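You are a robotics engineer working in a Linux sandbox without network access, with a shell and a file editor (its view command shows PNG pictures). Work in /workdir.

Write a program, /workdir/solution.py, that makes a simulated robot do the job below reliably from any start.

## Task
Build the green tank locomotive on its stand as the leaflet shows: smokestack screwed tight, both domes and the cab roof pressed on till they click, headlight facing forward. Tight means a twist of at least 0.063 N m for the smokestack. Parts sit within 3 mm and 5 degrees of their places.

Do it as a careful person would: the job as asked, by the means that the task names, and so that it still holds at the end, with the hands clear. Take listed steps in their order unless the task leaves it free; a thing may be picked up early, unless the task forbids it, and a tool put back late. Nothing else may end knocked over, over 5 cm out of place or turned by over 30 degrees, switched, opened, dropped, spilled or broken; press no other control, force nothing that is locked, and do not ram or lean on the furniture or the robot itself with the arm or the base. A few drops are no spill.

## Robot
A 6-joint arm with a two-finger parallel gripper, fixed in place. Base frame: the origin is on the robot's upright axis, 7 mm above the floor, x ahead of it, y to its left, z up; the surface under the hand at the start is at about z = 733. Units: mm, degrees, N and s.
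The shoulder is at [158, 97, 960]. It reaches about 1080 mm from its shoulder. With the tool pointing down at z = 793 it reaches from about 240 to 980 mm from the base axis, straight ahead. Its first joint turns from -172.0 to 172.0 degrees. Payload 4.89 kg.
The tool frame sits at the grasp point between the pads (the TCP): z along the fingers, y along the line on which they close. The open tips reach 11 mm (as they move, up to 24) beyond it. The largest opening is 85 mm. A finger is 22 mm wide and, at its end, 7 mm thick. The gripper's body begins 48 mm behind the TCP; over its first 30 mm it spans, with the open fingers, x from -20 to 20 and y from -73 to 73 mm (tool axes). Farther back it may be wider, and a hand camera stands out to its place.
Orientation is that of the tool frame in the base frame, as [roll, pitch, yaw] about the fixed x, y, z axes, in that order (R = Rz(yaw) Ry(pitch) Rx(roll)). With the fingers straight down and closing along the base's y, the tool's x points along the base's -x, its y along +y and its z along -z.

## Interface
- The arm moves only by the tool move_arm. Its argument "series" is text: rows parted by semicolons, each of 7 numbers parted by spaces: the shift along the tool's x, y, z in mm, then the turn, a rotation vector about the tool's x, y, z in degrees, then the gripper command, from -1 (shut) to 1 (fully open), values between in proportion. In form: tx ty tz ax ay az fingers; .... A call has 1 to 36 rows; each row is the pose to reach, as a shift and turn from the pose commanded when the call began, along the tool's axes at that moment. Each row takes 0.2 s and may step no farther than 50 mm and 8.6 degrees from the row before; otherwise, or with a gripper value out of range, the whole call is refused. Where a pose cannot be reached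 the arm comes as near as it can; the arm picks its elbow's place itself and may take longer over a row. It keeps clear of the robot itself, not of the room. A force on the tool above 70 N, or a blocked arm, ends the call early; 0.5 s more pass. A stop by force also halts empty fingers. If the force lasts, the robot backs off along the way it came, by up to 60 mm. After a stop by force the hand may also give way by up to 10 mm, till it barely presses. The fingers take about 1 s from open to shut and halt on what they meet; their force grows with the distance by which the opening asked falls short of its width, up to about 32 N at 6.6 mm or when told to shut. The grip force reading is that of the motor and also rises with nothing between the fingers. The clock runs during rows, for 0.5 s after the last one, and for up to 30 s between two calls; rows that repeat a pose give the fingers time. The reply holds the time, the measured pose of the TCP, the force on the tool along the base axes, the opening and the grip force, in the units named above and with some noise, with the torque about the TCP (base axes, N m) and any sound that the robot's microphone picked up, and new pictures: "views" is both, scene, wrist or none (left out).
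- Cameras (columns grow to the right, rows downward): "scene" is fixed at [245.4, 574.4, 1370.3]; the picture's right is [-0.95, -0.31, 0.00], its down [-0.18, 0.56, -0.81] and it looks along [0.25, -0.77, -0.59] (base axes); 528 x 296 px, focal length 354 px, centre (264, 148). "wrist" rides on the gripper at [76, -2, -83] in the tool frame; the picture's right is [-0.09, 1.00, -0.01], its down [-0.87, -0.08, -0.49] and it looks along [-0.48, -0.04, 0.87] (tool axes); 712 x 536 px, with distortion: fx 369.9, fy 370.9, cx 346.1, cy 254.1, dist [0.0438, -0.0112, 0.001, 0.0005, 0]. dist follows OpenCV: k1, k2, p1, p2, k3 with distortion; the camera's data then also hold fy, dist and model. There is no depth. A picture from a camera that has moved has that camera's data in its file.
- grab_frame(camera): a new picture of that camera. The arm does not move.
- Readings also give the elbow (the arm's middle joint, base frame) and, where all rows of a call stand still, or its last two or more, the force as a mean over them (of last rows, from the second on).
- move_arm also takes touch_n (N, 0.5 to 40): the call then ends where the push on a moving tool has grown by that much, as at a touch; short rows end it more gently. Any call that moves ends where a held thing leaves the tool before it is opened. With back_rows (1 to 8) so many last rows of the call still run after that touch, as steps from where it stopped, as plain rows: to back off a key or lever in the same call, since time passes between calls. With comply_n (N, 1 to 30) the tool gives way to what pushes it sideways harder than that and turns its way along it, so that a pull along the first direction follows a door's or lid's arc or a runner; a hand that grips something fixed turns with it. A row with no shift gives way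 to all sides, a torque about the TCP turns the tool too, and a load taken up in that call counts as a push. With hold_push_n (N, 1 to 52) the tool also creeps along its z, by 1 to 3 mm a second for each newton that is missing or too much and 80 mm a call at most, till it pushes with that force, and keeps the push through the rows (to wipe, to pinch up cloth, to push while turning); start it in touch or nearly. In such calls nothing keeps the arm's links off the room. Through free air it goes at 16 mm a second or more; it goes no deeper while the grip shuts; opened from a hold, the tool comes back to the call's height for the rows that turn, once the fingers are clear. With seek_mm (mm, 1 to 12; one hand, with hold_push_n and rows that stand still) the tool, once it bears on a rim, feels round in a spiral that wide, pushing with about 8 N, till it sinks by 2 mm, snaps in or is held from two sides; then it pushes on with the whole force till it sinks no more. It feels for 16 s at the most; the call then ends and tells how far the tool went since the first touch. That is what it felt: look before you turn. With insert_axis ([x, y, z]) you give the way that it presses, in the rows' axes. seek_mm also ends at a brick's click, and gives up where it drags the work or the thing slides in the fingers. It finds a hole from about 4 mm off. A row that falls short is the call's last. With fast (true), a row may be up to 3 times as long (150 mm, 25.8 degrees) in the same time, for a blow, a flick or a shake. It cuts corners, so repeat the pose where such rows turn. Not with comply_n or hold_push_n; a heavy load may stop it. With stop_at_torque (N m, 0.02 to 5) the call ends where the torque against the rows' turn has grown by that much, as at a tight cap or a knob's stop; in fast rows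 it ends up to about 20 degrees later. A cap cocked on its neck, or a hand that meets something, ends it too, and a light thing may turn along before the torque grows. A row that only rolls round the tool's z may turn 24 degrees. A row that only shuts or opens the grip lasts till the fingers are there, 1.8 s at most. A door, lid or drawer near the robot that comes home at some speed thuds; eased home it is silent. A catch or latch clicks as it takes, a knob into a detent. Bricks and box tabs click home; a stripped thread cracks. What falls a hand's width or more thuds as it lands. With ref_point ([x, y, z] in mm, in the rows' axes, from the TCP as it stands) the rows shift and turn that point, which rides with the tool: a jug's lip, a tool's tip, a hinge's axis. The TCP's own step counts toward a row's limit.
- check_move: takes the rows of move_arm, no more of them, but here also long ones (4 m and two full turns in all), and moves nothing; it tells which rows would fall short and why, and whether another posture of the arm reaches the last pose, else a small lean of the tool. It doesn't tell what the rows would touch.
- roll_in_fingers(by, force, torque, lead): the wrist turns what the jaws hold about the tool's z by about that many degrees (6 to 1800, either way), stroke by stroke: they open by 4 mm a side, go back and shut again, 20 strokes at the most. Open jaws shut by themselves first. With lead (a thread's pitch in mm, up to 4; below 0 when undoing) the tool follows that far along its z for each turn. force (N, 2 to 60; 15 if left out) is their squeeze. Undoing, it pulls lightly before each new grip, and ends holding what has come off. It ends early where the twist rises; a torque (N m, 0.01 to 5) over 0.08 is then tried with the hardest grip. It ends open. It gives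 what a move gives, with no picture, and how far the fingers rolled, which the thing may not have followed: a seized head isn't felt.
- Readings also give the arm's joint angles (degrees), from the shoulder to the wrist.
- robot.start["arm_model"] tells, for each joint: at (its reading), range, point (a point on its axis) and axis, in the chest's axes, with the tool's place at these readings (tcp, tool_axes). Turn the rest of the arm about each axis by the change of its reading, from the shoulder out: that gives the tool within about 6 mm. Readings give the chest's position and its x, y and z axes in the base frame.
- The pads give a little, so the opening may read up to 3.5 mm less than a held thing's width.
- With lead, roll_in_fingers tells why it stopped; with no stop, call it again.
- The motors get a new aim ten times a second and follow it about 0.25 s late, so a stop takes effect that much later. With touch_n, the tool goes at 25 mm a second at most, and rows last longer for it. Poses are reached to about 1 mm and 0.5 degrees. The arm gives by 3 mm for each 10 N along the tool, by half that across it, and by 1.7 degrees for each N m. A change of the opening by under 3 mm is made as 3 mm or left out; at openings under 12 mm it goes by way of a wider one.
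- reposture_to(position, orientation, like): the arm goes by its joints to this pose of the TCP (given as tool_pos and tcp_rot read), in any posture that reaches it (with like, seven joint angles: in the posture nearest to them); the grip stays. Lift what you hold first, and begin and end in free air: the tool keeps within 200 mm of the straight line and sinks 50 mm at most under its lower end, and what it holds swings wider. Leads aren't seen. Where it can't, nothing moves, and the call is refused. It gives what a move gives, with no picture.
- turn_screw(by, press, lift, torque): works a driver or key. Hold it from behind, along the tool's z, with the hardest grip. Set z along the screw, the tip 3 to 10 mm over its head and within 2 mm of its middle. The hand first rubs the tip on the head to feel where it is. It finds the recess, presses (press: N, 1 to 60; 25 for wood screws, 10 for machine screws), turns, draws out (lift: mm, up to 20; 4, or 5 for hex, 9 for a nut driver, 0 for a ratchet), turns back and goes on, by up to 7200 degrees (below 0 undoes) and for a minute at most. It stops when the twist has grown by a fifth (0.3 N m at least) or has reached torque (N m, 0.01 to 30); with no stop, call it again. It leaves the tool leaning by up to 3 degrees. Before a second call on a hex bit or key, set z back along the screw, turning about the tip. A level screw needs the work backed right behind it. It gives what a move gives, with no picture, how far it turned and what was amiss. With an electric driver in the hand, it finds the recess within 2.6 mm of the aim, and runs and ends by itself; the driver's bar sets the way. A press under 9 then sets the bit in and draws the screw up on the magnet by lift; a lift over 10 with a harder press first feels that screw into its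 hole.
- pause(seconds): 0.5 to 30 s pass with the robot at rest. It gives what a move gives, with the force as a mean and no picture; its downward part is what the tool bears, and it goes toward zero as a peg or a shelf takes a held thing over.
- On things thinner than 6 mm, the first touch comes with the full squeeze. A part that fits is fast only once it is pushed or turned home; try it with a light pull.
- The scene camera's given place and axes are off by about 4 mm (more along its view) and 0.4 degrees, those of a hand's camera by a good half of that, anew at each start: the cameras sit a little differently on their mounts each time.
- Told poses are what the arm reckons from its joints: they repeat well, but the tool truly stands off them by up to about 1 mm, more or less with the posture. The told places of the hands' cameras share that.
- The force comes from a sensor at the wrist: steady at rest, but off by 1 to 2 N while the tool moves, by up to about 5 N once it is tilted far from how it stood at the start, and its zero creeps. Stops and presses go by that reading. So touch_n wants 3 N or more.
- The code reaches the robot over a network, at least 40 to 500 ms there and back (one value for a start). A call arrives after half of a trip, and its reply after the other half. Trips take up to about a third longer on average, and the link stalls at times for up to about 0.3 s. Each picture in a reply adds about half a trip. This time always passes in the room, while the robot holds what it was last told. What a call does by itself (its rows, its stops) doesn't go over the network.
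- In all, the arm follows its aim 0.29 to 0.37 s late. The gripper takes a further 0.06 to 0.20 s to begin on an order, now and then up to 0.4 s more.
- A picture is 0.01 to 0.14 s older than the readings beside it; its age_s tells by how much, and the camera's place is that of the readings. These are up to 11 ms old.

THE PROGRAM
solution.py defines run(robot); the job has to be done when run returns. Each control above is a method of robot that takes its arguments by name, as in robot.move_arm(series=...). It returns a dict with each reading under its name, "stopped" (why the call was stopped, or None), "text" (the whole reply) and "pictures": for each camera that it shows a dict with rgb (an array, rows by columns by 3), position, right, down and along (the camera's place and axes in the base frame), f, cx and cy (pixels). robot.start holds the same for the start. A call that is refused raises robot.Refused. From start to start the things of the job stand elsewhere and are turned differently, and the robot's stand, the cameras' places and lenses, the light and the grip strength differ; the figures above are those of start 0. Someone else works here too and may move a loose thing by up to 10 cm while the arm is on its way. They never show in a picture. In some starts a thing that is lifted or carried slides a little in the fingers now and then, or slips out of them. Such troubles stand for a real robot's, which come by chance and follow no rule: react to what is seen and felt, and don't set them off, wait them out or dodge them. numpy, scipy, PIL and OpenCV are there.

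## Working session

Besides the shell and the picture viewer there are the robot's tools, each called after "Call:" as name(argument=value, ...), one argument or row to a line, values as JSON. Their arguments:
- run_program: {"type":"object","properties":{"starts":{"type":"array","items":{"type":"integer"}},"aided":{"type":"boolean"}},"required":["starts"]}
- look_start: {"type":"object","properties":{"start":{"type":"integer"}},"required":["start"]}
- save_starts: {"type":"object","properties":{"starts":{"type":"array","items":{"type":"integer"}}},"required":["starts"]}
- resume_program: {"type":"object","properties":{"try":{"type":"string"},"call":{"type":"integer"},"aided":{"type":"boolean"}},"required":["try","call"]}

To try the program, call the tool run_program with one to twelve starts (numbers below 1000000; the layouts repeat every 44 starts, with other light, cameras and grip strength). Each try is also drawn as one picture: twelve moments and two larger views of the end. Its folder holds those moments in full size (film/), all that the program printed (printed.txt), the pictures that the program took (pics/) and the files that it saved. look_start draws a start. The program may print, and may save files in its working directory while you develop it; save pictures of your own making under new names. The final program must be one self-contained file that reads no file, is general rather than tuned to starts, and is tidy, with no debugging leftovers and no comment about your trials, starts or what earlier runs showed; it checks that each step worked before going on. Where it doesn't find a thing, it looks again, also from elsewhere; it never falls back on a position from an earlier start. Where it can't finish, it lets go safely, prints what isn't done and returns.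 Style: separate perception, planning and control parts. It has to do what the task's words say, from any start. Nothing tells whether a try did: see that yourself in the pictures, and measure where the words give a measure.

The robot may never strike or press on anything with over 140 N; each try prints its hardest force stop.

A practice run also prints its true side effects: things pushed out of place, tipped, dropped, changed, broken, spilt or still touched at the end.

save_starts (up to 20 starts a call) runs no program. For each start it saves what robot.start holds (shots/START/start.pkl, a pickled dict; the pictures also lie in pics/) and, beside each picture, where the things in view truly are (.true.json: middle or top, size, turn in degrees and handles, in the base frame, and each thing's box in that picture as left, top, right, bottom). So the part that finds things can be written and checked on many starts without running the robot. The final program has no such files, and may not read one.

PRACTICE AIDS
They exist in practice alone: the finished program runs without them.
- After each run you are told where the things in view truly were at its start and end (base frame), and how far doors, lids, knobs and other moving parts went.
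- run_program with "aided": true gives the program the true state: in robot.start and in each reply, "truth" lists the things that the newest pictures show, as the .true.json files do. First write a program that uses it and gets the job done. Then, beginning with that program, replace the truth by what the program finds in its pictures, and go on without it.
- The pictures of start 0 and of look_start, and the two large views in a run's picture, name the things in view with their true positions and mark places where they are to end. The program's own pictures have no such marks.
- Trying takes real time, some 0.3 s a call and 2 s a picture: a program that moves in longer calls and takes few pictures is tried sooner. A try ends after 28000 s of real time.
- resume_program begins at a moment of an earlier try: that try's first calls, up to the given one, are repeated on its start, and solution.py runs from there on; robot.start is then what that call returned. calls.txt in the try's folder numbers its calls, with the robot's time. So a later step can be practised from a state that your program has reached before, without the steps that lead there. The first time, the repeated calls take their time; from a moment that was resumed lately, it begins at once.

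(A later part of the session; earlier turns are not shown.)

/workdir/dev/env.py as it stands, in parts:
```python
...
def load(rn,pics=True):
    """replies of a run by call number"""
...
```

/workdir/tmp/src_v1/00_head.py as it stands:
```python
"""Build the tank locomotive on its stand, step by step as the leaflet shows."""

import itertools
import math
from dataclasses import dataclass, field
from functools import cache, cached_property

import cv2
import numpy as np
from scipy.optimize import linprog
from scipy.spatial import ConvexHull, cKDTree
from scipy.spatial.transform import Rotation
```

```bash
cd /workdir && cat src/00_head.py src/20_kit.py src/25_hand.py
```

```text
"""Build the tank locomotive on its stand, step by step as the leaflet shows."""

import contextlib
import itertools
import math
from dataclasses import dataclass, field
from functools import cache, cached_property

import cv2
import numpy as np
from scipy.optimize import linprog
from scipy.spatial import ConvexHull, cKDTree
from scipy.spatial.transform import Rotation
# ======================================================================================
# The kit: shapes, grips and the leaflet's steps (nominal sizes; x forward, z up)
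# ======================================================================================

GREEN, BLACK, BRASS, RED, STEEL, GREY, COPPER, SPOKES, COAL, BROWN, MAT, PLY, WOOD, PAPER = range(14)

AXLES, MOTOR_X, NOTCH_X, REAR_PEG_X, FRONT_PEG_X = (-32, 4, 40), -14, 71, -57, 52
TANK_X, TANK_Y, BUNKER_X = -2, 23.5, -87
STEAM_X, SAND_X, STACK_X, LAMP_X, BOILER_TOP = -34, 2, 38, 56, 37.7
BOARD_HALF, BOARD_Y, BOARD_THICKNESS, BOARD_RIM = (400, 155), 50, 9.2, 4
CHOCK_XS, CHOCK_YS = (154, 174, 216, 236, 278, 298), (-82, -38)
LEAFLET_HALF, LEAFLET_HEIGHT, LEAFLET_SLOPE = 210, 297, 62.5


def stand_solids():
    """The stand with the frame on it; its origin lies on the kit's board."""
    half, floor, top, end, slot, pocket = 13.85, 29, 48, 91.3, 2.85, 8.2

    def block(start, stop, leads=(2, 2)):
        return box(BLACK, (start, stop), half, (floor, top), (*leads, 2, 3))

    rear, middle, front = AXLES
    return [
        box(BROWN, 118, 38, (1.5, 10)), box(BLACK, end, half, (22, floor)),
        block(-end, rear - slot, (0, 2)), block(rear + slot, MOTOR_X - pocket),
        block(MOTOR_X + pocket, middle - slot), block(middle + slot, front - slot),
        block(front + slot, NOTCH_X - 10, (2, 0)), block(NOTCH_X + 10, end, (2, 0)),
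        box(BLACK, span(MOTOR_X, pocket), pocket, (floor, 36.4)),
        box(BLACK, span(NOTCH_X, 10), half, (floor, 36)),
        box(BRASS, span(REAR_PEG_X, 8), 5, (top, 59), (1.2, 1.2, 1.2, 2)),
        box(BRASS, span(FRONT_PEG_X, 3.5), 5, (top, 59), (1.2, 1.2, 1.2, 2)),
        *mirrored(1, box(STEEL, 116, span(17.1, 0.9), (14, 16.7)),
                  box(BLACK, span(MOTOR_X, pocket + 1), (pocket, half), (floor, top), (0, 0, 2, 3)))]


def board_solids():
    """The kit's board with its chocks; its origin lies under the stand."""
    return [box(MAT, BOARD_HALF[0], span(BOARD_Y, BOARD_HALF[1]), (-BOARD_THICKNESS, 0)),
            *(box(PLY, span(x, 4), CHOCK_YS, (0, 5)) for x in CHOCK_XS)]


def wheelset_solids():
    """Its origin lies in the middle of the axle."""
    return [rod(STEEL, 1, (0, 0), (-14.5, 14.5), 2.4, 16), *mirrored(
        1, rod(STEEL, 1, (0, 0), (14.5, 15.2), 15.2, 32), rod(STEEL, 1, (0, 0), (15.2, 19), 13.9, 32),
        rod(BLACK, 1, (0, 0), (14.4, 14.5), 11.7), rod(SPOKES, 1, (0, 0), (19, 19.1), 11.7))]


def motor_solids():
    return [box(BLACK, 8, 8, (1.2, 12)), box(BLACK, 6.8, 6.8, (0, 1.2)),
            rod(STEEL, 2, (0, 0), (12, 30), 7.75), rod(BRASS, 2, (0, 0), (30, 35), 6.3)]


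def cylinder_solids():
    return [box(BLACK, 9.6, 15, (10, 20)), *mirrored(
        1, box(BLACK, 9.2, (15, 26.2), (9.3, 18.2)), rod(GREEN, 0, (22.2, 6.6), (-9.8, 9.8), 5.8),
        rod(BRASS, 0, (22.2, 6.6), (-10.1, 10.1), 5, 16))]


def running_board_solids():
    half, end, beam, plate, rib, lead = 29, 98, 94.2, (12, 16), (16, 22), (1, 1, 1, 1.6)
    holes = [(span(REAR_PEG_X, 8.3), 5.3), (span(MOTOR_X, 8.7), 8.7), (span(FRONT_PEG_X, 3.8), 5.3)]
    stops = [-end, *(x for xs, _ in holes for x in xs), end]
    return [
        *(box(BLACK, stops[k:k + 2], half, plate) for k in range(0, 8, 2)),
        *mirrored(1, *(box(BLACK, xs, (y, half), plate) for xs, y in holes),
                  box(RED, beam, (half - 1.5, half), (8.4, 12)),
                  box(BRASS, span(TANK_X, 12), span(TANK_Y, 2.2), rib, lead)),
        *mirrored(0, box(RED, (beam, end), half, (0, 12)), box(BLACK, (end, 105.7), 2.8, (4, 8.4))),
        box(BRASS, span(BUNKER_X, 2.8), 10, rib, lead)]


def tank_solids():
    line = 0.45
    return [box(GREEN, 28, 5.5, (0, 26.8)), rod(BRASS, 2, (0, 0), (26.8, 29.3), 3.4, 16),
            *(box(BRASS, 24.8, 5.52, span(z, line)) for z in (3.25, 23.8)),
            *mirrored(0, box(BRASS, span(24.8, line), 5.52, (3.25, 23.8)))]


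def boiler_solids():
    axis, radius, back, smokebox, front, top = (0, 20), 16.6, -63, 32, 60, BOILER_TOP
    peg = [(top, 3), (43.3, 3), (44.5, 2)]
    return [
        rod(GREEN, 0, axis, (back, smokebox), radius, 32), box(GREEN, (back, -29), radius, (0, 20)),
        rod(BLACK, 0, axis, (smokebox, front), 17, 32),
        *(rod(BRASS, 0, axis, span(x, 0.6), 16.8, 32) for x in (-28, -12, 16, 31.2)),
        box(BLACK, (19, 33), 10, (0, 8)), box(BLACK, (36, 54), 11, (0, 8)),
        rod(BRASS, 2, (STEAM_X, 0), (31, top), 10), lathe(BRASS, 2, (STEAM_X, 0), peg, 16),
        rod(GREEN, 2, (SAND_X, 0), (32, top), 8.5), lathe(BRASS, 2, (SAND_X, 0), peg, 16),
        rod(BLACK, 2, (STACK_X, 0), (33, top), 8),
        lathe(STEEL, 2, (STACK_X, 0), [(top, 2), (44.8, 2), (46, 1)], 12),
        box(BLACK, span(LAMP_X, 6), 6, (34, top)),
        box(BRASS, span(LAMP_X, 2.4), 2.4, (top, 43.9), (0.7, 0.7, 0.7, 1.2))]


def cab_solids():
    x, y, wall, walls, porthole = 19, 28, 2.5, (4, 46), (19, 38)
    return [
        *mirrored(0, box(BLACK, (8.3, x), y, (0, 4)), box(GREEN, (x - wall, x), y, walls), *mirrored(
            1, rod(BRASS, 0, porthole, (x, x + 0.1), 4.8, 16),
            rod(BLACK, 0, porthole, (x, x + 0.2), 3.8, 16))),
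        *mirrored(1, box(BLACK, 8.3, (5.3, y), (0, 4)), box(GREEN, x - wall, (y - wall, y), walls),
                  box(BRASS, 12, (y, y + 0.1), (27, 42)), box(BLACK, 10.8, (y, y + 0.2), (28.2, 40.8)))]


def bunker_solids():
    return [box(GREEN, 9.5, 26, (0, 23.8)), box(COAL, 6, 23, (23.8, 24.4))]


def stack_solids():
    return [lathe(BLACK, 2, (0, 0), [(0, 7.6), (2.5, 7)]), rod(BLACK, 2, (0, 0), (2.5, 20.3), 7),
            rod(COPPER, 2, (0, 0), (20.3, 23.3), 8.3), rod(BLACK, 2, (0, 0), (23.3, 23.4), 5.3)]


def dome_solids(material, radius, shoulder, height):
    cap = [(shoulder + (height - shoulder) * math.sin(a), radius * math.cos(a))
           for a in np.radians([0, 18, 36, 54, 70, 84])]
    return [lathe(material, 2, (0, 0), [(0, radius + 0.5), *cap])]


def headlight_solids():
    return [box(RED, 6, 6, (0, 13.7)), rod(BRASS, 2, (0, 0), (13.7, 16.6), 2.1, 12),
            rod(BRASS, 0, (0, 7.9), (6, 7.8), 4.8), rod(STEEL, 0, (0, 7.9), (7.8, 8.1), 4.1, 16)]


def roof_solids():
    x, y, under, eave, crown = 21, 29.5, 5, 9.8, 15
    arch = [(v * y, eave + (crown - eave) * (1 - v * v)) for v in np.linspace(-1, 1, 13)]
    section = [(-y, under), (y, under), *arch]
    return [Solid(GREY, np.array([(end, *yz) for end in (-x, x) for yz in section]), smooth=True),
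            box(GREY, 16.4, 25.4, (0, under)), box(GREY, 6, 6, (crown - 0.2, crown + 0.9))]


@dataclass(frozen=True)
class Grip:
    """Where the pads may take a part: the axis they close along, and the box that lies between them."""
    axis: int
    centre: tuple
    half: tuple
    cost: float = 0.0


@dataclass(frozen=True, eq=False)
class Kind:
    """A kind of part. rests lists which of its directions may point up, the usual one first."""
    name: str
    solids: list
    turns: int              # how many headings look and fit alike
    rests: tuple
    grips: tuple
    spin: int = None        # the axis about which it is round


def alike(kind):
    """The turns of a part that leave it looking and fitting the same."""
    spins = np.arange(0, 360, 15) if kind.spin == 1 else [0]
    return np.array([turned(Z, 360 * k / kind.turns) @ turned(Y, spin)
                     for k in range(kind.turns) for spin in spins])


WHEELSET = Kind("wheelset", wheelset_solids(), 2, (Z, Y), spin=1, grips=(
    Grip(1, (0, 0, 1), (7, 19, 7)), *(Grip(0, (0, y, 0), (14.6, 2, 0), 10) for y in (16.7, -16.7))))
MOTOR = Kind("motor", motor_solids(), 4, (Z, X, -Z), (
    Grip(1, (0, 0, 23.5), (0, 7.8, 6.5)), Grip(1, (0, 0, 8), (6, 8, 4), 4), Grip(2, (0, 0, 17.5), (4, 4, 17.5), 4)))
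CYLINDERS = Kind("cylinder block", cylinder_solids(), 2, (Z, X, -Z), (
    Grip(1, (0, 0, 6.6), (8, 28.5, 0)), Grip(1, (0, 0, 14.5), (8, 26.4, 3.5), 5),
    *(Grip(0, (0, y, 15), (9.6, 8, 4), 4 + abs(y) / 6) for y in (0, 15, -15))))
RUNNING_BOARD = Kind("running board", running_board_solids(), 1, (Z, -Z, Y, -Y), tuple(
    Grip(1, (x, 0, 12), (9, 29, 4), 0.06 * abs(x)) for x in (0, 15, -15, 30, -30, 45, -45)))
TANK = Kind("side tank", tank_solids(), 2, (Z, Y, -Z, X), (
    *(Grip(1, (x, 0, 20), (9, 5.5, 6), 0.1 * abs(x)) for x in (0, 8, -8, 16, -16)),
    Grip(0, (0, 0, 18), (28, 5, 7), 1), *(Grip(2, (x, 0, 13.4), (9, 4, 13.4), 5) for x in (17, -17))))
BOILER = Kind("boiler", boiler_solids(), 1, (Z, Y, -Y), tuple(
    Grip(1, (x, 0, 20), (9, 16.8, 0), 0.06 * abs(x)) for x in (0, 8, 15, 20, 26, -12, 38)))
CAB = Kind("cab", cab_solids(), 2, (Z, X, Y, -Z), (
    Grip(1, (0, 0, 35.5), (9, 28, 8.5)), Grip(0, (0, 0, 35.5), (19, 9, 8.5), 3),
    Grip(1, (0, 0, 13), (9, 28, 9), 6), Grip(0, (0, 0, 13), (19, 9, 9), 6)))
BUNKER = Kind("coal bunker", bunker_solids(), 2, (Z, X, -Z, Y), (
    Grip(1, (0, 0, 17.5), (7, 26, 5.5)), Grip(1, (0, 0, 7), (7, 26, 5.5), 4), Grip(2, (0, 0, 13), (7, 9, 13), 6),
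    *(Grip(0, (0, y, 16.5), (9.5, 9, 6.5), 3 + abs(y) / 12) for y in (0, 12, -12))))
STACK = Kind("smokestack", stack_solids(), 24, (X, Z, -Z), spin=2, grips=(
    Grip(1, (0, 0, 16.5), (0, 8, 5.5)), Grip(1, (0, 0, 7), (0, 7.3, 5.5), 3), Grip(2, (0, 0, 11.6), (4, 4, 11.6), 4)))
SAND_DOME = Kind("sand dome", dome_solids(GREEN, 7.8, 9, 15.2), 24, (Z, X, -Z), spin=2, grips=(
    Grip(1, (0, 0, 6.5), (0, 8, 2.5)),))
STEAM_DOME = Kind("steam dome", dome_solids(BRASS, 9.4, 12.4, 19.3), 24, (Z, X, -Z), spin=2, grips=(
    Grip(1, (0, 0, 8.2), (0, 9.5, 3.8)),))
HEADLIGHT = Kind("headlight", headlight_solids(), 1, (Z, Y, -Y, X, -X, -Z), (
    Grip(1, (0, 0, 9), (5, 6, 4)), Grip(0, (1, 0, 8), (7, 3, 3), 6)))
ROOF = Kind("cab roof", roof_solids(), 2, (Z, -Z), (Grip(0, (0, 0, 9), (21, 9, 4)), Grip(1, (0, 0, 7), (9, 29.5, 2), 2)))

LARGEST_FIRST = (RUNNING_BOARD, BOILER, CAB, BUNKER, TANK, CYLINDERS, WHEELSET, ROOF, MOTOR, STACK,
                 STEAM_DOME, SAND_DOME, HEADLIGHT)


@dataclass(frozen=True, eq=False)
class Seat:
    """Where a part belongs on its host (the stand, if none), how deep it slips on, what holds it."""
    step: int
    name: str
    kind: Kind
    host: Kind
    place: tuple
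    depth: float
    fastening: str = None

    @property
    def proud(self):
        """How far the part stands above its place until it is fastened."""
        return {None: 0.0, "click": 1.3, "thread": 2.3}[self.fastening]


LEAFLET = (
    *(Seat(2, f"{which} wheelset", WHEELSET, None, (x, 0, 31.3), 19)
      for which, x in zip(("rear", "middle", "front"), AXLES)),
    Seat(3, "cylinder block", CYLINDERS, None, (NOTCH_X, 0, 26), 22),
    Seat(3, "motor", MOTOR, None, (MOTOR_X, 0, 36), 12),
    Seat(4, "running board", RUNNING_BOARD, None, (0, 0, 36), 23),
    Seat(5, "left side tank", TANK, RUNNING_BOARD, (TANK_X, TANK_Y, 16), 6),
    Seat(5, "right side tank", TANK, RUNNING_BOARD, (TANK_X, -TANK_Y, 16), 6),
    Seat(6, "boiler", BOILER, None, (26, 0, 52), 29),
    Seat(7, "cab", CAB, None, (REAR_PEG_X, 0, 52), 37),
    Seat(7, "coal bunker", BUNKER, RUNNING_BOARD, (BUNKER_X, 0, 16), 46),
    Seat(8, "smokestack", STACK, BOILER, (STACK_X, 0, BOILER_TOP), 9, "thread"),
    Seat(9, "sand dome", SAND_DOME, BOILER, (SAND_X, 0, BOILER_TOP), 7, "click"),
    Seat(9, "steam dome", STEAM_DOME, BOILER, (STEAM_X, 0, BOILER_TOP), 7, "click"),
    Seat(10, "cab roof", ROOF, CAB, (0, 0, 41), 5, "click"),
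    Seat(10, "headlight", HEADLIGHT, BOILER, (LAMP_X, 0, BOILER_TOP), 7))
# ======================================================================================
# The hand's shape, in the tool's frame
# ======================================================================================

FULL_OPENING = 85.0
PAD_HALF = 11.0
DOWN = np.diag([-1.0, 1.0, -1.0])


def tip_reach(opening):
    """How far the fingertips stand beyond the TCP; they swing forward as they close."""
    return math.sqrt(57.5 ** 2 - (opening / 2 - 5.7) ** 2) - 33.0


def hand_boxes(opening):
    """Low and high corners of boxes round the hand's half at y > 0, from the fingertip back."""
    y, tip = opening / 2, tip_reach(opening)
    return np.array([
        [(-PAD_HALF, y, tip - 38), (PAD_HALF, y + 8, tip)],
        [(-PAD_HALF, y, tip - 38), (PAD_HALF, y + 14, tip - 10)],
        [(-14, y + 6, tip - 45), (14, y + 24, tip - 25)],
        [(-20, y + 1, -64), (20, y + 32, tip - 38)],
        [(-20, max(0, y - 12), -64), (20, y + 32, tip - 48)],
        [(-20, 0, -96), (20, max(68, y + 32), -52)],
        [(-38, 0, -96), (38, 44, -76)],
        [(-44, 0, -230), (44, 44, -96)],
        [(38, 0, -135), (108, 34, -58)]])


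def hand_body(opening):
    """As much of the hand as its own camera sees."""
    solids = [box(BLACK, *zip(low - 0.4, high + 0.4)) for low, high in hand_boxes(opening)[:-2]]
    return Body(mirrored(1, *solids))
```

```bash
cd /workdir && cat src/45_tracking.py src/35_site.py
```

```text
# ======================================================================================
# Perception: keeping track of the parts on the table, in the hand and on the model
# ======================================================================================

SEATED = 0.48           # the share of its edges that a part in its place shows at least


def look_over(site, views, centre, half, doubted=None):
    """Bring the list of loose parts up to date round a centre; a doubted one is also sought anew."""
    search = Search(site, views)

    def updated(thing):
        return search.refine(thing.kind, [Belief(thing.frame, (1.5, 1.5, 0.4, 0.7, 0.7, 3))])

    for thing in (thing for thing in site.loose if thing is not doubted):
        if (np.linalg.norm(thing.centre - centre) < max(half) + thing.body.radius
                and any(view.shows(thing.centre) for view in views)):
            thing = updated(thing)
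        if thing.merit > 0.7 * LEAST_MERIT:
            search.accept(thing)
    if doubted is None:
        site.loose = search.run(site.wanted, centre, half)
        return
    level, propped = updated(doubted), search.refine_freely(doubted)
    log('  former', level.merit, propped.merit, gap(level.frame, propped.frame))  #DEV
    former = propped if propped.merit > level.merit + 0.08 else level
    site.loose = search.run(site.wanted, centre, half)
    rivals = [thing for thing in site.loose if thing.overlaps(former)]
    if former.merit > LEAST_MERIT and all(standing(former) > 1.1 * standing(rival) for rival in rivals):
        site.loose = [thing for thing in site.loose if thing not in rivals] + [former]


def find_again(site, part, view):
    """A loose part's exact pose from a close view; None if it no longer lies there."""
    others = placed(thing for thing in site.model + site.loose if thing is not part)
    frame = fit_edges(part.body, Belief(part.frame, (1.5, 1.5, 0.3, 0.7, 0.7, 2)), [view], (2, 1.2, 0.8), others)
    return frame if edge_support(part.body, frame, [view], others)[0] > 0.42 else None


def find_in_hand(load, view, spread):
    """A held part's pose in the tool's frame, allowing that it has sunk or slid, and its edges' support."""
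    body, axes = load.body, view.tool[:3, :3]
    still = fit_edges(body, Belief(view.tool @ load.frame, spread, axes), [view], (1.2, 0.8, 0.6))
    score = edge_score(body, still, [view], 7)
    pads = view.tool @ shift(z=tip_reach(view.opening) - 8)

    def best_of(slides, spread):
        rivals = pads @ poses(slides[:, :2] @ (X, Z), slides[:, 2:] * Y) @ inverse(pads) @ still
        best = (score(rivals) - 0.06 * np.linalg.norm(slides / most, axis=1)).argmax()
        return fit_edges(body, Belief(rivals[best], spread, axes), [view], (1, 0.6))

    most = np.array([4, 8, min(20, 500 / body.radius)])
    sunk = best_of(np.outer(np.linspace(0, 8, 33), (-axes[2, 0], -axes[2, 2], 0)), (0.2, 0.2, 0.4, 0.4, 0.5, 0.4))
    slid = best_of(most * list(itertools.product(*(np.linspace(-1, 1, n) for n in (9, 29, 21)))),
                   (0.4, 0.2, 0.4, 0.5, 1, 0.5))
    fits = still, sunk, slid
    supports = [edge_support(body, fit, [view])[0] for fit in fits]
    chosen = np.argmax(np.subtract(supports, (0, 0.08, 0.22)))
    log('  hand', *[step_between(load.frame, inverse(view.tool) @ fit, body.centre) * (1, 1, 1, 57, 57, 57) for fit in (still, fits[chosen or 2])], tuple(supports), ('', 'SUNK', 'SLID')[chosen])  #DEV
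    shot(view, body, fits[chosen], 'hand' + ('', ' SUNK', ' SLID')[chosen])  #DEV
    return inverse(view.tool) @ fits[chosen], supports[chosen]


def find_model(site, views):
    """The model's pose. It is loose on the board, so its dark shape is also sought farther round."""
    former = site.stand.frame
    body = Body([Solid(solid.material, carry(inverse(former) @ thing.frame, solid.corners), solid.smooth)
                 for thing in site.model for solid in thing.body.solids], spacing=4)
    shades = [(2 * ramp(view.brightness / np.exp(site.mat.mean()), 0.7, 0.45) - 1) * view.free for view in views]

    def darkness(frames):
        return sum(view.read(shade, carry(frames, body.wire[::7])).mean(axis=1) for view, shade in zip(views, shades))

    def search(frame, score, reach):
        best = climb(lambda trials: score(level_poses(frame, trials)), (reach, reach, 0.001, 0.4 * reach), 10, 150)[0]
        return level_poses(frame, best[None])[0]

    def fit(frame):
        frame = fit_edges(body, Belief(frame, (1, 1, 0.003, 0.001, 0.001, 1)), views, (2, 1.2, 0.8))
        log('  model', (step_between(former, frame) * (1, 1, 1, 57, 57, 57))[[0, 1, 5]], *edge_support(body, frame, views))  #DEV
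        return Thing(body, frame, merit=edge_support(body, frame, views)[0])

    fits = [fit(former)]
    if fits[0].merit < SEATED or max(gap(fits[0].frame, former)) > 0.8:
        pushed = search(former, darkness, 25)
        for frame in (former, *(pushed @ shift(x) for x in range(-36, 37, 12))):
            fits.append(fit(search(frame, edge_score(body, frame, views, 12), 6)))
    return max(fits, key=lambda thing: thing.merit).frame


def find_host(site, seat, load, view):
    """The pose of what a seat is on, as seen from the hand that hovers over it."""
    host = site.host(seat)
    others = [*placed(thing for thing in site.model if thing is not host), (load.body, view.tool @ load.frame)]
    spread = (0.4, 0.4, 0.15, 0.1, 0.1, 0.2) if host is site.stand else (0.5, 0.6, 0.15, 0.2, 0.15, 0.8)
    frame = fit_edges(host.body, Belief(host.frame, spread, host.frame[:3, :3]), [view], (2, 1.3, 0.8), others)
    log('  host', step_between(host.frame, frame) * (1, 1, 1, 57, 57, 57), edge_support(host.body, frame, [view], others))  #DEV
    return frame


def lies_as(part, frame):
    """Whether a pose is as good as a part's own."""
    kind, body = part.kind, part.body
    if kind.spin is None:
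        angle = min(gap(frame, twin)[1] for twin in part.frame @ alike(kind))
    else:
        angle = min(angle_between(frame[:3, kind.spin], twin[:3, kind.spin]) for twin in part.frame @ alike(kind))
    return np.linalg.norm(carry(frame, body.centre) - part.centre) < 2.8 and angle < max(4.5, 140 / body.radius)


def fit_built(site, part, views):
    """A built part's exact pose, the share of its edges that the views bear out, and their length."""
    others = placed(thing for thing in site.model if thing is not part)
    frame = fit_edges(part.body, Belief(part.frame, (0.7, 0.7, 0.7, 1.5, 1.5, 1.5)), views, (2, 1.2, 0.8), others)
    shot(views[-1], part.body, frame, 'seated', others)  #DEV
    return frame, *edge_support(part.body, frame, views, others)


def seat_support(site, seat, views):
    """How well some views bear out that a built part is in its place."""
    frame, support, length = fit_built(site, site.built[seat], views)
    log('  seated', seat.name, *gap(site.built[seat].frame, frame), support, length)  #DEV
    return support if length > 40 and lies_as(site.built[seat], frame) else 0.0


def reassess(site, seat, views, felt=True):
    """Strike a part off the model if it is seen to lie otherwise or to be gone.

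    One that was not felt to go home also has to show its edges in the right place.
    """
    support, part = seat_support(site, seat, views), site.built.pop(seat)
    search = Search(site, views)
    colour = search.colour_score(part.body, part.frame, 300)(part.frame[None])[0]
    cocked = search.refine_freely(part)
    cocked.merit = edge_support(part.body, cocked.frame, views, placed(site.model))[0]
    for thing in site.loose:
        search.accept(thing)
    rivals = [cocked, *search.run([seat.kind], part.centre, (60, 60))[len(site.loose):]]
    best = max(rivals, key=lambda thing: thing.merit)
    log('  REASSESS', support, colour, [(round(float(t.merit), 2), np.round(gap(t.frame, part.frame), 1)) for t in rivals]); shot(views[0], part.body, best.frame, 'rival', placed(site.model))  #DEV
    if best.merit > max(SEATED, support + 0.12) and not lies_as(part, best.frame):
        site.loose.append(best)
    elif colour > -0.2 and (felt or support > SEATED):
        site.built[seat] = part
# ======================================================================================
# Perception: the workplace, from the board down to the stand and the leaflet
# ======================================================================================

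NOMINAL_SURFACE, NOMINAL_SCALE = 748.0, 0.96


@dataclass(eq=False)
class Thing:
    """Something in the room. slack is how much farther the hand keeps from it."""
    body: Body
    frame: np.ndarray
    kind: Kind = None
    slack: float = 0.0
    merit: float = 0.0

    @property
    def centre(self):
        return carry(self.frame, self.body.centre)

    @property
    def corners(self):
        return carry(self.frame, self.body.corners)

    def holds(self, points, margin):
        """Whether points lie within a margin of the thing's bounding box."""
        local = carry(inverse(self.frame), points)
        return ((local > self.body.low - margin) & (local < self.body.high + margin)).all(axis=-1)

    def overlaps(self, other):
        """Whether one of two things lies for a good part inside the other's bounding box."""
        return any(a.holds((carry(b.frame, b.body.wire) + b.centre) / 2, 1).mean() > 0.4
                   for a, b in ((self, other), (other, self)))


def placed(things):
    return [(thing.body, thing.frame) for thing in things]


def in_sight(eye, points, hiders, margin):
    """Whether an eye sees to within a margin of each point, past some (body, frame) pairs."""
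    free = np.ones(len(points), bool)
    for body, frame in hiders:
        depths = body.cast(carry(inverse(frame), eye), unit(points - eye) @ frame[:3, :3])[0]
        free &= depths > np.linalg.norm(points - eye, axis=1) - margin
    return free


class Site:
    """All that is known of the workplace."""

    def __init__(self, frame, scale, leaflet):
        self.scale = scale
        self.stand = Thing(Body(stand_solids(), scale), frame)
        self.board = Thing(Body(board_solids(), scale, spacing=4), frame)
        self.leaflet = leaflet
        self.table = frame[2, 3] - BOARD_THICKNESS * scale
        self.bodies = {kind: Body(kind.solids, scale, 2.5 if kind in LARGEST_FIRST[:3] else 1.5)
                       for kind in LARGEST_FIRST}
        self.built = {}
        self.loose = []
        self.mat, self.wood = np.full(3, 5.2), np.array([0.0, -0.15, -0.55])

    @property
    def model(self):
        """The stand and all that is built on it."""
        return [self.stand, *self.built.values()]

    @property
    def things(self):
        return [self.board, self.leaflet, *self.model, *self.loose]

    @property
    def wanted(self):
        """The kinds of part that are still to be built in."""
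        return [kind for kind in LARGEST_FIRST if any(seat.kind is kind and seat not in self.built for seat in LEAFLET)]

    def on_board(self, points):
        """Points in the board's frame at nominal size, and how far inside its edge they lie."""
        local = carry(inverse(self.board.frame), points) / self.scale
        return local, np.minimum(BOARD_HALF[0] - abs(local[..., 0]),
                                 BOARD_HALF[1] - abs(local[..., 1] - BOARD_Y))

    def support(self, points):
        """The height of the table, the board or the model under some points."""
        sky = points.reshape(-1, 3) * (1, 1, 0) + Z * (self.table + 200)
        depths = np.full(len(sky), 200.0)
        for thing in (self.board, *self.model):
            near = np.flatnonzero(np.linalg.norm((sky - thing.centre)[:, :2], axis=1) < thing.body.radius)
            down = np.tile(-thing.frame[2, :3], (len(near), 1))
            depths[near] = np.minimum(depths[near], thing.body.cast(carry(inverse(thing.frame), sky[near]), down)[0])
        return (sky[:, 2] - depths).reshape(points.shape[:-1])

    def lay(self, body, frame):
        """How a body comes to lie when it is set down level at a frame and tips as the ground lets it."""
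        for most in (0.2, 0.2, 0.1, 0.05, 0):
            points, centre = carry(frame, body.wire), carry(frame, body.centre)
            heights = self.support(points)
            room = points[:, 2] - heights
            if np.ptp(heights) < 1 or not most:
                return shift(z=-room.min()) @ frame
            lifts = np.column_stack([np.ones(len(points)), np.cross(points - centre, Z)[:, :2]])
            rise, *tip = linprog((1, 0, 0), -lifts, room, bounds=[(None, None), *[(-most, most)] * 2]).x
            if rise > -room.min() - 0.1:
                return shift(z=-room.min()) @ frame
            frame = nudged(frame, np.array([0, 0, rise, *tip, 0]), centre)

    def rests(self, body, frame, reach):
        """The different ways in which a body that is set down within reach of a frame may lie."""
        frames = []
        for aside in reach * np.array([(0, 0), (1, 0), (-1, 0), (0, 1), (0, -1)]) @ self.board.frame[:3, :2].T:
            lying = shift(*-aside) @ self.lay(body, shift(*aside) @ frame)
            if all(gap(lying, other)[0] > 3 or gap(lying, other)[1] > 200 / body.radius for other in frames):
                frames.append(lying)
        level = len(frames) == 1 and gap(frames[0], frame)[1] < 0.5
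        sink, lean = (0.4, 0.7) if level else (2, min(10, 200 / body.radius))
        return [Belief(lying, (3, 3, sink, lean, lean, min(14, 300 / body.radius))) for lying in frames]

    def host(self, seat):
        return next(thing for thing in self.model if thing.kind is seat.host)

    def place(self, seat):
        return self.host(seat).frame @ shift(*np.multiply(seat.place, self.scale))

    def put(self, seat):
        """Note that a part now sits on its seat, yet to be fastened."""
        self.built[seat] = Thing(self.bodies[seat.kind], shift(z=seat.proud) @ self.place(seat), seat.kind)

    def remove(self, part):
        self.loose = [thing for thing in self.loose if thing is not part]
        self.built = {seat: thing for seat, thing in self.built.items() if thing is not part}

    def move_model(self, frame):
        change = frame @ np.linalg.inv(self.stand.frame)
        for thing in self.model:
            thing.frame = change @ thing.frame


def find_board(views):
    """The rough pose of the pale board on the wooden table, with y toward the robot; or None."""
    cell = 6.0
    plane = grid(np.arange(-350, 1300, cell), np.arange(-1200, 1200, cell), NOMINAL_SURFACE)
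    wood = mat = np.zeros(plane.shape[:2], np.float32)
    for view in views:
        warmth, light = view.read(view.warmth, plane), view.read(view.brightness, plane)
        woodiness = (2 * ramp(warmth[..., 0], 0.1, 0.4) - 1) * warmth[..., 1]
        level = np.median(light[woodiness > 0.5]) if (woodiness > 0.5).any() else 100.0
        wood, mat = np.maximum(wood, woodiness), np.maximum(mat, -woodiness * ramp(light / level, 0.6, 0.9))
    window, matches = grid(*[np.arange(-80, 81) * cell] * 2, 0), []
    for angle in np.arange(0, 180, 3.0):
        outside = (abs(window @ turn(Z, angle))[..., :2] - np.multiply(BOARD_HALF, NOMINAL_SCALE)).max(axis=2)
        inner, ring = outside < 0, (outside >= 0) & (outside < 45)
        score = cv2.filter2D(mat - wood, -1, inner / inner.sum() - ring / ring.sum(),
                             borderType=cv2.BORDER_CONSTANT)
        matches.append((score.max(), pose(turn(Z, angle), plane.reshape(-1, 3)[score.argmax()])))
    score, board = max(matches, key=lambda match: match[0])
    if score < 0.45:
        return None
    return board @ turned(Z, 180) if board[:2, 1] @ board[:2, 3] > 0 else board


def border_contrast(views, inner, outer):
    """For each row of point pairs, the share that lies with inner off the wood and outer on it."""
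    contrast, seen = 0, 0.5
    for view in views:
        a, b = view.read(view.warmth, inner), view.read(view.warmth, outer)
        both = a[..., 1] * b[..., 1] > 0.99
        contrast, seen = contrast + both * np.tanh((b[..., 0] - a[..., 0]) / 0.25), seen + both
    return (contrast / seen).mean(axis=1)


def level_poses(frame, trials):
    """A frame shifted by each trial's x, y, z and turned about its own z by the fourth number."""
    return frame @ poses(trials[:, :3], trials[:, 3:4] * Z)


def fit_board(rough, views):
    """The board's pose and the kit's size, from the border between the mat and its wooden rim."""
    half = np.subtract(BOARD_HALF, BOARD_RIM)

    def border(out):
        xs, ys = (np.linspace(-0.95, 0.95, n) * h for n, h in zip((20, 10), half))
        return np.vstack([*grid(xs, span(0, half[1] + out), 0), *grid(span(0, half[0] + out), ys, 0)])

    sides = [np.vstack([border(sign * out) for out in (1, 3, 9, 25)]) for sign in (-1, 1)]

    def score(trials):
        frames, scales = level_poses(rough, trials), NOMINAL_SCALE + trials[:, 4, None, None]
        return border_contrast(views, *(carry(frames, side * scales) for side in sides))

    best = climb(score, (15, 15, 8, 2, 0.03), rounds=18)[0]
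    return level_poses(rough, best[None])[0], NOMINAL_SCALE + best[4]


def rough_calibration(frame, scale, views):
    """Shifts of the stand and of the camera on its mount that explain where each view sees the stand."""
    body, correction = Body(stand_solids(), scale), np.eye(4)
    for reach in (10, 6, 3):
        rows, seen = [0.2 * np.eye(6)], [np.zeros(6)]
        for view in views:
            view.camera = view.told @ correction
            sight = unit(carry(frame, body.centre) - view.camera[:3, 3])
            rows.append((AXES - np.outer(sight, sight)) @ np.hstack([AXES, -view.camera[:3, :3]]))
            seen.append(sideways_shift(body, frame, view, reach))
        step = np.linalg.lstsq(np.vstack(rows), np.concatenate(seen))[0]
        frame, correction = shift(*step[:3]) @ frame, correction @ shift(*step[3:])
    return frame, correction


def calibrate(frame, scale, views):
    """Fit the stand's pose and size together with the error in the hand camera's given place."""
    views = [view for view in views if view.shows(carry(frame, 30 * Z))]
    (frame, correction), nominal = rough_calibration(frame, scale, views), scale
    spread = np.concatenate([(30, 30, 30), np.radians((0.1, 0.1, 10)), (3, 3, 3), np.radians((0.3,) * 3), [0.04]])
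    for reach in (3, 3, 2, 2, 1.5, 1, 1, 1):
        body = Body(stand_solids(), scale)
        for view in views:
            view.camera = view.told @ correction
        drift = np.concatenate([np.zeros(3), np.cross(Z, frame[:3, 2]), step_between(np.eye(4), correction),
                                [scale / nominal - 1]])
        normal, pull = np.diag(spread ** -2), drift / spread ** 2
        for outline, pixels in outlines(body, frame, views, reach):
            points, errors, gradient, support = outline.residuals(frame, 0.4 * pixels)
            camera, arms = outline.view.camera, points - frame[:3, 3]
            seen = gradient @ camera[:3, :3]
            jacobian = np.column_stack([gradient, np.cross(arms, gradient), -seen,
                                        -np.cross(carry(inverse(camera), points), seen),
                                        (arms * gradient).sum(axis=1)])
            weighted = jacobian.T * edge_weights(outline, support, 0.4 * pixels)
            normal += weighted @ jacobian
            pull += weighted @ errors
        step = -np.linalg.solve(normal, pull)
        frame, scale = nudged(frame, step[:6], frame[:3, 3]), scale * (1 + step[12])
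        correction = correction @ nudged(np.eye(4), step[6:12], np.zeros(3))
    return frame, scale, correction, min(edge_support(body, frame, [view])[0] for view in views)


def find_stand(board, scale, views):
    """The stand's pose, trying the board both ways round; or None."""
    body = Body(stand_solids(), scale)
    guesses = [Belief(board @ turned(Z, angle) @ shift(y=-BOARD_Y * scale), (3, 3, 3, 0.1, 0.1, 1))
               for angle in (0, 180)]
    frames = [fit_edges(body, guess, views, (4, 3, 2)) for guess in guesses]
    supports = [edge_support(body, frame, views)[0] for frame in frames]
    return frames[np.argmax(supports)] if max(supports) > 0.45 else None


def find_leaflet(board, scale, views):
    """The leaflet that leans behind the board, told by its white margin against the wood; or None."""
    lean = turned(X, -LEAFLET_SLOPE)
    rough = board @ shift(y=-BOARD_HALF[1] - 45, z=-BOARD_THICKNESS * scale)

    def border(out):
        points = np.vstack([*grid(np.linspace(-190, 190, 20), [out], 0),
                            *grid(span(0, LEAFLET_HALF + out), np.linspace(-10, -90, 8), 0)])
        return np.maximum(carry(lean, points), (-np.inf, -np.inf, 0))

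    sides = [np.vstack([border(sign * out) for out in (2, 6, 18, 45)]) for sign in (-1, 1)]

    def score(trials):
        return border_contrast(views, *(carry(level_poses(rough, trials), side) for side in sides))

    best, contrast = climb(score, (60, 25, 0.01, 4), rounds=14, count=200)
    sheet = Body([box(PAPER, LEAFLET_HALF, (-LEAFLET_HEIGHT, 0), (-4, 0))], spacing=8)
    return Thing(sheet, level_poses(rough, best[None])[0] @ lean, slack=4, merit=contrast) if contrast > 0.2 else None
```

```bash
cd /workdir && cat dev/record.py dev/exp_roll.py dev/ed.py dev/rep.py dev/build.py; ls runs | tail -20
```

```text
import pickle as _pk, time as _tm, traceback as _tb
_LOG=open('log.txt','w'); _REC=open('rec.pkl','wb'); _T0=_tm.time(); np.set_printoptions(precision=2,suppress=True,linewidth=200)
def log(*a): print(*a,file=_LOG,flush=True)
class Recorder:
    def __init__(s,robot):
        s.robot=robot; s.Refused=robot.Refused; s.n=0; s.start=robot.start; s.save('start',{},robot.start)
    def save(s,name,kw,r):
        q=dict(r)
        if q.get('pictures'): q['pictures']={c:{k:v for k,v in p.items() if k!='rgb'} for c,p in q['pictures'].items()}
        _pk.dump((s.n,name,kw,q),_REC); _REC.flush()
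    def __getattr__(s,name):
        def call(**kw):
            s.n+=1
            try: r=getattr(s.robot,name)(**kw)
            except s.Refused as e:
                s.save(name,kw,{'refused':str(e)}); log(s.n,'REFUSED',name,e); raise
            s.save(name,kw,r); return r
        return call
_SHOTS=[]
def log(*a): print(*[round(float(v),2) if isinstance(v,(float,np.floating)) else np.array(v) if isinstance(v,tuple) else v for v in a],file=_LOG,flush=True)
def shot(view,body,frame,tag,others=(),n=200):
    im=(255*(view.rgb[:,:,::-1]/255)**0.75).astype(np.uint8)
    p=view.pixels(carry(frame,body.corners)); p=np.clip(p,0,view.size); c=(p.min(0)+p.max(0))/2; z=n/((p.max(0)-p.min(0)).max()*1.2+40)
    A=np.array([[z,0,n/2-c[0]*z],[0,z,n/2-c[1]*z]]); im=np.ascontiguousarray(cv2.warpAffine(im,A,(n,n),flags=cv2.INTER_AREA))
    o=Outline(view,body,frame,3,others)
    if len(o.points):
        for p,w in list(zip(o.pixels@A[:,:2].T+A[:,2],o.residuals(frame,1)[3]))[::2]: cv2.circle(im,tuple((p*8).astype(int)),4,(255,255,0) if w>0.25 else (0,0,255),-1,cv2.LINE_AA,3)
    cv2.putText(im,f'{_ROBOT.n} {tag}',(2,12),0,0.45,(255,0,255),1); _SHOTS.append(im)
def _sheets():
    for k in range(0,len(_SHOTS),48):
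        L=_SHOTS[k:k+48]; L=L+[L[0]*0]*(-len(L)%8); cv2.imwrite(f'sheet{k//48}.jpg',np.vstack([np.hstack(L[i:i+8]) for i in range(0,len(L),8)]))
_run=run
def run(robot):
    global _ROBOT
    _ROBOT=Recorder(robot)
    try: _run(_ROBOT)
    except Exception: log(_tb.format_exc()); print(_tb.format_exc()[-600:])
    finally: _sheets(); log('END',_ROBOT.n,_tm.time()-_T0)
import glob as _gl
_K={k.name:k for k in LARGEST_FIRST}; _S={s.name:s for s in LEAFLET}
_build,_explore,_init=Job.build,Job.explore,Job.__init__
def _b(self,seat):
    s=self.site
    _pk.dump(dict(t=self.arm.reading['time_s'],C=self.correction,bearing=self.bearing,F=s.stand.frame,B=s.board.frame,fast=[k.name for k in self.fastened],scale=s.scale,L=s.leaflet.frame,opening=self.arm.opening,start=self.first,
        loose=[(t.kind.name,t.frame,t.merit) for t in s.loose],built=[(k.name,t.frame) for k,t in s.built.items()],mat=s.mat,wood=s.wood,pos=self.arm.reading['tool_pos']),open(f'state_{self.robot.n}.pkl','wb'))
    return _build(self,seat)
def _i(self,robot):
    self.state=None; self.first={k:v for k,v in robot.start.items() if k!='pictures'}
    if robot.start['time_s']>0:
        for f in sorted(_gl.glob('/workdir/runs/*/state_*.pkl'))[::-1]:
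            d=_pk.load(open(f,'rb'))
            if abs(d['t']-robot.start['time_s'])<3 and np.allclose(d['pos'],robot.start['tool_pos'],atol=1.5): self.state=d; break
        real=robot.start; robot.start=self.first=self.state['start']; _init(self,robot); self.arm.reading=robot.start=real; self.arm.aim=self.arm.tool
    else:
        self.first['pictures']={c:{k:v for k,v in p.items() if k!='rgb'} for c,p in robot.start['pictures'].items()}; _init(self,robot)
def _e(self):
    d=self.state
    if d is None: return _explore(self)
    s=Site(d.get('B',d['F']),d['scale'],Thing(Body([box(PAPER, LEAFLET_HALF, (-LEAFLET_HEIGHT, 0), (-4, 0))], spacing=8),d['L'],slack=4)); s.mat,s.wood=d['mat'],d['wood']; s.stand.frame=d['F']; self.fastened={_S[n] for n in d.get('fast',[n for n,f in d['built'] if _S[n].fastening])}
    s.loose=[Thing(s.bodies[_K[n]],f,_K[n],1.5,m) for n,f,m in d['loose']]; s.built={_S[n]:Thing(s.bodies[_S[n].kind],f,_S[n].kind) for n,f in d['built']}
    self.planner.site=self.site=s; self.planner.floor=s.table; self.correction=d['C']; self.bearing=d['bearing']; self.arm.opening=d['opening']
Job.build,Job.explore,Job.__init__=_b,_e,_i
def _run(robot):
    arm=Arm(robot,None); arm.opening=arm.width
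    def tr():
        r=robot.move_arm(series=arm.series([arm.tool]),views='both'); log('   ',[(o['name'],o['centre'],o.get('turn',o.get('yaw'))) for o in r.get('truth',[]) if o['name'] in('smokestack','locomotive frame stand','green boiler')])
    def trial():
        arm.grip(15.4-4); a=arm.tool; log('grip',arm.width,arm.reading['ft_torque'],arm.force)
        r=arm.send([a@turned(Z,0.7*k) for k in range(1,31)],stop_at_torque=0.09); log('trial',gap(a,arm.tool),r['stopped'],r['ft_torque'],[arm.rest(3)['ft_torque'][2] for _ in range(4)])
        arm.grip(24); log('open',[arm.rest(3)['ft_torque'][2] for _ in range(4)]); tr(); arm.send([a@turned(Z,10),a,a])
    tr()
    for force,torque,by in [(9,0.075,900)]+[(9,0.075,300)]*4:
        r=arm.call(robot.roll_in_fingers,by=by,force=force,torque=torque,lead=0.9); arm.opening=arm.width
        log(force,torque,r['time_s'],r['fingers rolled'],r['strokes'],r['stopped'],r['tool_pos'],r['ft_torque'],r['joint angles']); tr(); trial()
        if r['stopped']: break
    trial()
def sub(fn,a,b,n=1):
    fn='/workdir/src/'+fn; s=open(fn).read(); assert s.count(a)==n,(fn,a,s.count(a)); open(fn,'w').write(s.replace(a,b))
def between(fn,a,b,new):
    fn='/workdir/src/'+fn; s=open(fn).read(); i=s.index(a); j=s.index(b,i+1) if b else len(s); open(fn,'w').write(s[:i]+new+s[j:])
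"""python dev/rep.py prefix..: the notable lines of the logs"""
import sys,re,glob,numpy as np
np.set_printoptions(precision=1,suppress=True,linewidth=200)
def nums(l): return np.array(list(map(float,re.findall(r'-?\d+\.\d*(?:e[-+]\d+)?',l))))
for f in sorted(sum([glob.glob(f'/workdir/runs/{p}*/log.txt') for p in sys.argv[1:]],[])):
    L=open(f).read().splitlines(); print('==',f.split('/')[3],L[0],L[-1]); out=[]; seat=''; low=[]
    def flush():
        global out
        if out: print(' ',seat,':',' | '.join(out))
        out=[]
    for l in L[1:]:
        w=l.split()[0] if l.split() else ''
        if w not in('lowered','pushed') and low:
            if len(low)>1: out.append('low '+' '.join(str(v).replace('  ',' ') for v in low))
            low=[]
        if ' call ' in l: flush(); seat=l.rsplit(' ',1)[0].replace(' call ','@')
        elif w=='found': print('  found',l.count('(')) if l.count('(')!=16 else 0
        elif w in('lowered','pushed'): low.append(nums(l)[:3])
        elif w in('SETBACK','REASSESS','undo') or 'REFUSED' in l or 'Error' in l or 'File' in l: out.append(l.strip()[:140])
        elif w=='regrasp': out.append('regrasp')
        elif w=='hand' and l.rstrip().endswith(('SUNK','SLID')): n=nums(l); out.append(f'{l.split()[-1]} {n[[6,8,10]]} {n[12:].round(2).tolist()}')
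        elif w=='model':
            n=nums(l)
            if np.hypot(*n[:2])>0.8 or abs(n[2])>0.6 or n[3]<0.48: out.append(f'model {n[:3]} {n[3]}') if not(out and out[-1].startswith('model')) else 0
        elif w=='seated' and nums(l)[2]<0.48: out.append(l.strip())
        elif w=='located' and nums(l)[0]<0.42: out.append(l.strip())
        elif w=='rolled': out.append('rolled '+('T' if 'rose' in l else '')+str(nums(l)[0]))
        elif w=='twisted': out.append('tw '+('T' if 'grew' in l else '')+str(nums(l)[2]))
        elif w.isupper() and w!='END': out.append(l.strip()[:140])
    flush()
"""python dev/build.py [extra.py ...]: concatenate src (and dev extras) into solution.py"""
import glob,sys
def source(extras=()):
    return '\n\n'.join(open(f).read() for f in sorted(glob.glob('/workdir/src/*.py'))+list(extras))
if __name__=='__main__':
    s=source(sys.argv[1:])
    if not sys.argv[1:]: s=''.join(l for l in s.splitlines(True) if '#DEV' not in l)
    compile(s,'solution.py','exec'); open('/workdir/solution.py','w').write(s); print(len(s.splitlines()),'lines')
017_start1
017_start10
017_start3
017_start4
017_start5
017_start6
017_start7
017_start8
017_start9
018_start10
019_start4
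020_start4
021_start3
021_start4
022_start0
022_start1
022_start11
022_start13
022_start8
022_start9
```

```bash
cd /workdir && grep -n -A22 "^smokestack" runs/022_start9/log.txt | cut -c1-260; sed -n 296,322p runs/022_start9/calls.txt | cut -c1-200; ls runs/022_start9/state*
```

```text
136:smokestack 0 call 263 749.7
137-  former 0.8 0.81 [0.18 4.99]
138- located 0.76 [137.05 175.77   7.38] [1.   0.   0.03]
139- regrasp 15.22 4.08 6.5 31.22 31.22 [-0.87  0.   -0.5  20.49  0.   22.91]
140-  grip 15.22 15.1 43.2 [0.4 0.6 0. ] [ 0.13 -0.38 -0.35]
141-  hand [ 0.03 -0.14 -0.09  0.08  1.24  1.02] [ 0.13 -0.14 -0.19  0.09  1.36  1.06] [0.77 0.77 0.77] 
142-  hand [ 0.16  0.25  0.09 -0.03  0.06 -0.04] [ 0.3   0.32 -0.03 -0.16  0.22 -0.22] [0.86 0.87 0.87] 
143-  set down 0.15
144-  former 0.79 0.79 [0.03 1.6 ]
145- located 0.8 [ 90.02 120.43  11.75] [ 0. -0.  1.]
146- plan 15.22 0.02 0.15 31.22 31.22 [-0.    0.   -1.   -0.    0.   31.43]
147-  grip 15.22 15.1 50.6 [0.4 0.5 0.7] [-0.05  0.25  0.17]
148-  hand [-0.15  0.39 -0.   -0.09  0.1   0.02] [-0.16  0.4   0.01 -0.12  0.11  0.02] [0.84 0.84 0.84] 
149-  hand [-0.11 -0.24 -0.11 -0.11  0.1   0.  ] [-0.09 -0.27 -0.16 -0.12  0.1   0.01] [0.75 0.75 0.75] 
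150-  host [ 0.19 -0.01  0.06  0.1   0.11  0.18] [  0.53 711.28]
151-  lowered [ 0.12  0.53 -0.08] [-0.2  0.2  1.6] 
152-  model [0.12 0.3  0.16] 0.66 12582.07
153-  seated left side tank 0.32 0.71 0.74 1203.83
154-  seated right side tank 0.64 1.75 0.7 1067.77
155-  seated coal bunker 0.96 1.02 0.92 200.6
156-  seated smokestack 0.17 0.25 0.74 784.95
157-  rolled None 720.0 [ 0.08  0.12 -0.98] 
158-  twisted 14.8 [ 0.14 20.9 ] None [0.0, 0.01, -0.01]
296 842.3 s check_move
297 847.9 s move_arm
298 848.3 s check_move
299 852.9 s move_arm
300 853.8 s check_move
301 855.8 s move_arm
302 857.3 s move_arm
303 859.4 s move_arm
304 911.6 s roll_in_fingers
305 913.8 s move_arm
306 920.7 s move_arm
307 922.4 s move_arm
308 923.8 s move_arm
309 950.5 s roll_in_fingers
310 952.6 s move_arm
311 957.3 s move_arm
312 959.0 s move_arm
313 960.4 s move_arm
314 963.5 s move_arm
315 963.8 s check_move
316 968.4 s move_arm
317 968.8 s check_move
318 973.4 s move_arm
319 978.1 s check_move
320 983.1 s move_arm
321 983.5 s check_move
322 988.5 s move_arm
runs/022_start9/state_121.pkl
runs/022_start9/state_141.pkl
runs/022_start9/state_162.pkl
runs/022_start9/state_182.pkl
runs/022_start9/state_202.pkl
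runs/022_start9/state_223.pkl
runs/022_start9/state_243.pkl
runs/022_start9/state_263.pkl
runs/022_start9/state_28.pkl
runs/022_start9/state_318.pkl
runs/022_start9/state_348.pkl
runs/022_start9/state_378.pkl
runs/022_start9/state_413.pkl
runs/022_start9/state_48.pkl
runs/022_start9/state_75.pkl
runs/022_start9/state_95.pkl
```

```bash
cd /workdir && for r in 021_start3 021_start4 022_start0 022_start1 022_start11 022_start13 022_start8; do echo == $r; grep -E "rolled|twisted" runs/$r/log.txt | cut -c1-260; done; python - <<'E'
import pickle
f=open('/workdir/runs/022_start9/rec.pkl','rb')
try:
    while 1:
        n,name,kw,q=pickle.load(f)
        if name=='roll_in_fingers': print(n,kw); print(q['text'])
except EOFError: pass
E
```

```text
== 021_start3
  rolled None 720.0 [-0.34 -0.47 -0.43] 
  twisted 14.8 [ 0.22 20.8 ] None [-0.04, 0.08, 0.01]
  rolled None 360.0 [-0.44  0.03 -0.73] 
  twisted 15.1 [ 0.17 20.9 ] None [0.11, 0.11, 0.0]
  rolled the twist at the wrist rose to the torque asked for 121.0 [-0.04  0.93 -0.53] 
  twisted 14.5 [ 0.51 10.9 ] stopped in row 18: the torque grew by the amount asked; the commanded pose is now the measured one [0.2, 0.05, 0.06]
== 021_start4
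  rolled None 720.0 [ 0.47 -0.   -1.29] 
  twisted 14.7 [ 0.14 20.8 ] None [0.05, -0.05, 0.0]
  rolled None 360.0 [ 0.47  1.3  -0.79] 
  twisted 14.7 [ 0.5 20.3] stopped in row 30: the torque grew by the amount asked; the commanded pose is now the measured one [-0.01, -0.08, 0.0]
== 022_start0
  rolled None 720.0 [ 0.27 -0.79 -0.62] 
  twisted 15.7 [ 0.1 20.9] None [-0.1, -0.06, 0.0]
  rolled the twist at the wrist rose to the torque asked for 177.0 [ 0.67 -0.59 -0.12] 
  twisted 15.7 [0.22 0.91] stopped in row 4: the torque grew by the amount asked; the commanded pose is now the measured one [-0.06, 0.0, -0.02]
== 022_start1
  rolled None 720.0 [ 0.01 -0.48 -0.05] 
  twisted 16.0 [ 0.41 20.8 ] None [0.04, 0.08, 0.02]
  rolled None 360.0 [ 0.11  0.62 -0.25] 
  twisted 15.6 [ 0.28 21.1 ] None [0.11, 0.07, 0.01]
  rolled the twist at the wrist rose to the torque asked for 151.0 [-0.29  0.62 -0.05] 
  twisted 16.0 [0.57 5.5 ] stopped in row 11: the torque grew by the amount asked; the commanded pose is now the measured one [0.12, 0.07, 0.01]
== 022_start11
  rolled None 720.0 [-0.35 -0.13 -0.72] 
  twisted 15.2 [ 0.1 21.2] None [-0.02, 0.05, 0.0]
  rolled None 360.0 [-0.75 -0.63 -0.72] 
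  twisted 15.2 [ 0.6 10.4] stopped in row 17: the torque grew by the amount asked; the commanded pose is now the measured one [-0.04, 0.03, -0.01]
== 022_start13
  rolled None 720.0 [-0.49 -0.14 -0.68] 
  twisted 15.2 [ 0.2 21.1] None [-0.06, -0.05, 0.03]
  rolled None 360.0 [-0.29 -0.14 -0.58] 
  twisted 14.9 [ 0.1 20.9] None [-0.05, -0.09, 0.04]
  rolled the twist at the wrist rose to the torque asked for 141.0 [-0.19 -0.04 -0.48] 
  twisted 15.5 [0.5  5.72] stopped in row 9: the torque grew by the amount asked; the commanded pose is now the measured one [-0.08, 0.01, 0.08]
== 022_start8
  rolled None 720.0 [-0.23 -0.61 -0.95] 
  twisted 14.8 [ 0.22 21.1 ] None [0.06, 0.02, 0.01]
  rolled None 360.0 [-0.23 -0.21 -0.55] 
  twisted 15.2 [ 0.1 20.9] None [0.13, 0.06, 0.02]
  rolled the twist at the wrist rose to the torque asked for 61.0 [-0.93 -0.01 -1.05] 
  twisted 14.8 [0.1 2.1] stopped in row 5: the torque grew by the amount asked; the commanded pose is now the measured one [0.1, 0.07, 0.02]
304 {'by': 720, 'force': 9, 'torque': 0.075, 'lead': 0.8}
time_s: 911.6
tool_pos: [656.0, -316.2, 867.8]
tcp_rot: [179.7, 1.0, 75.0]
ft_force: [0.3, 0.2, 0.1]
mean force: [0.2, 0.09, 0.16]
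ft_torque: [-0.03, 0.04, -0.02]
width: 22.3
finger_force: 0.0
joint angles: [-39.1, 32.4, 0.0, 90.0, 123.1, 90.8, 65.9]
elbow: [241.0, -138.0, 1319.0]
chest position: [-0.0, -0.0, 960.2]
chest axes: [[1.0, 0.0, 0.0], [0.0, 1.0, 0.0], [0.0, 0.0, 1.0]]
fingers rolled: 720.0
strokes: 6
309 {'by': 360, 'force': 9, 'torque': 0.075, 'lead': 0.8}
time_s: 950.5
tool_pos: [655.1, -316.1, 868.4]
tcp_rot: [-179.8, 1.1, 85.0]
ft_force: [0.2, 0.6, 0.8]
mean force: [0.12, 0.41, 0.59]
ft_torque: [-0.08, 0.04, -0.02]
width: 21.2
finger_force: 0.1
joint angles: [-39.1, 32.4, 0.0, 89.9, 122.8, 91.0, 55.9]
elbow: [241.0, -138.1, 1319.1]
chest position: [-0.0, -0.0, 960.2]
chest axes: [[1.0, 0.0, 0.0], [0.0, 1.0, 0.0], [0.0, 0.0, 1.0]]
fingers rolled: 218.0
strokes: 4
stopped: the twist at the wrist rose to the torque asked for
```

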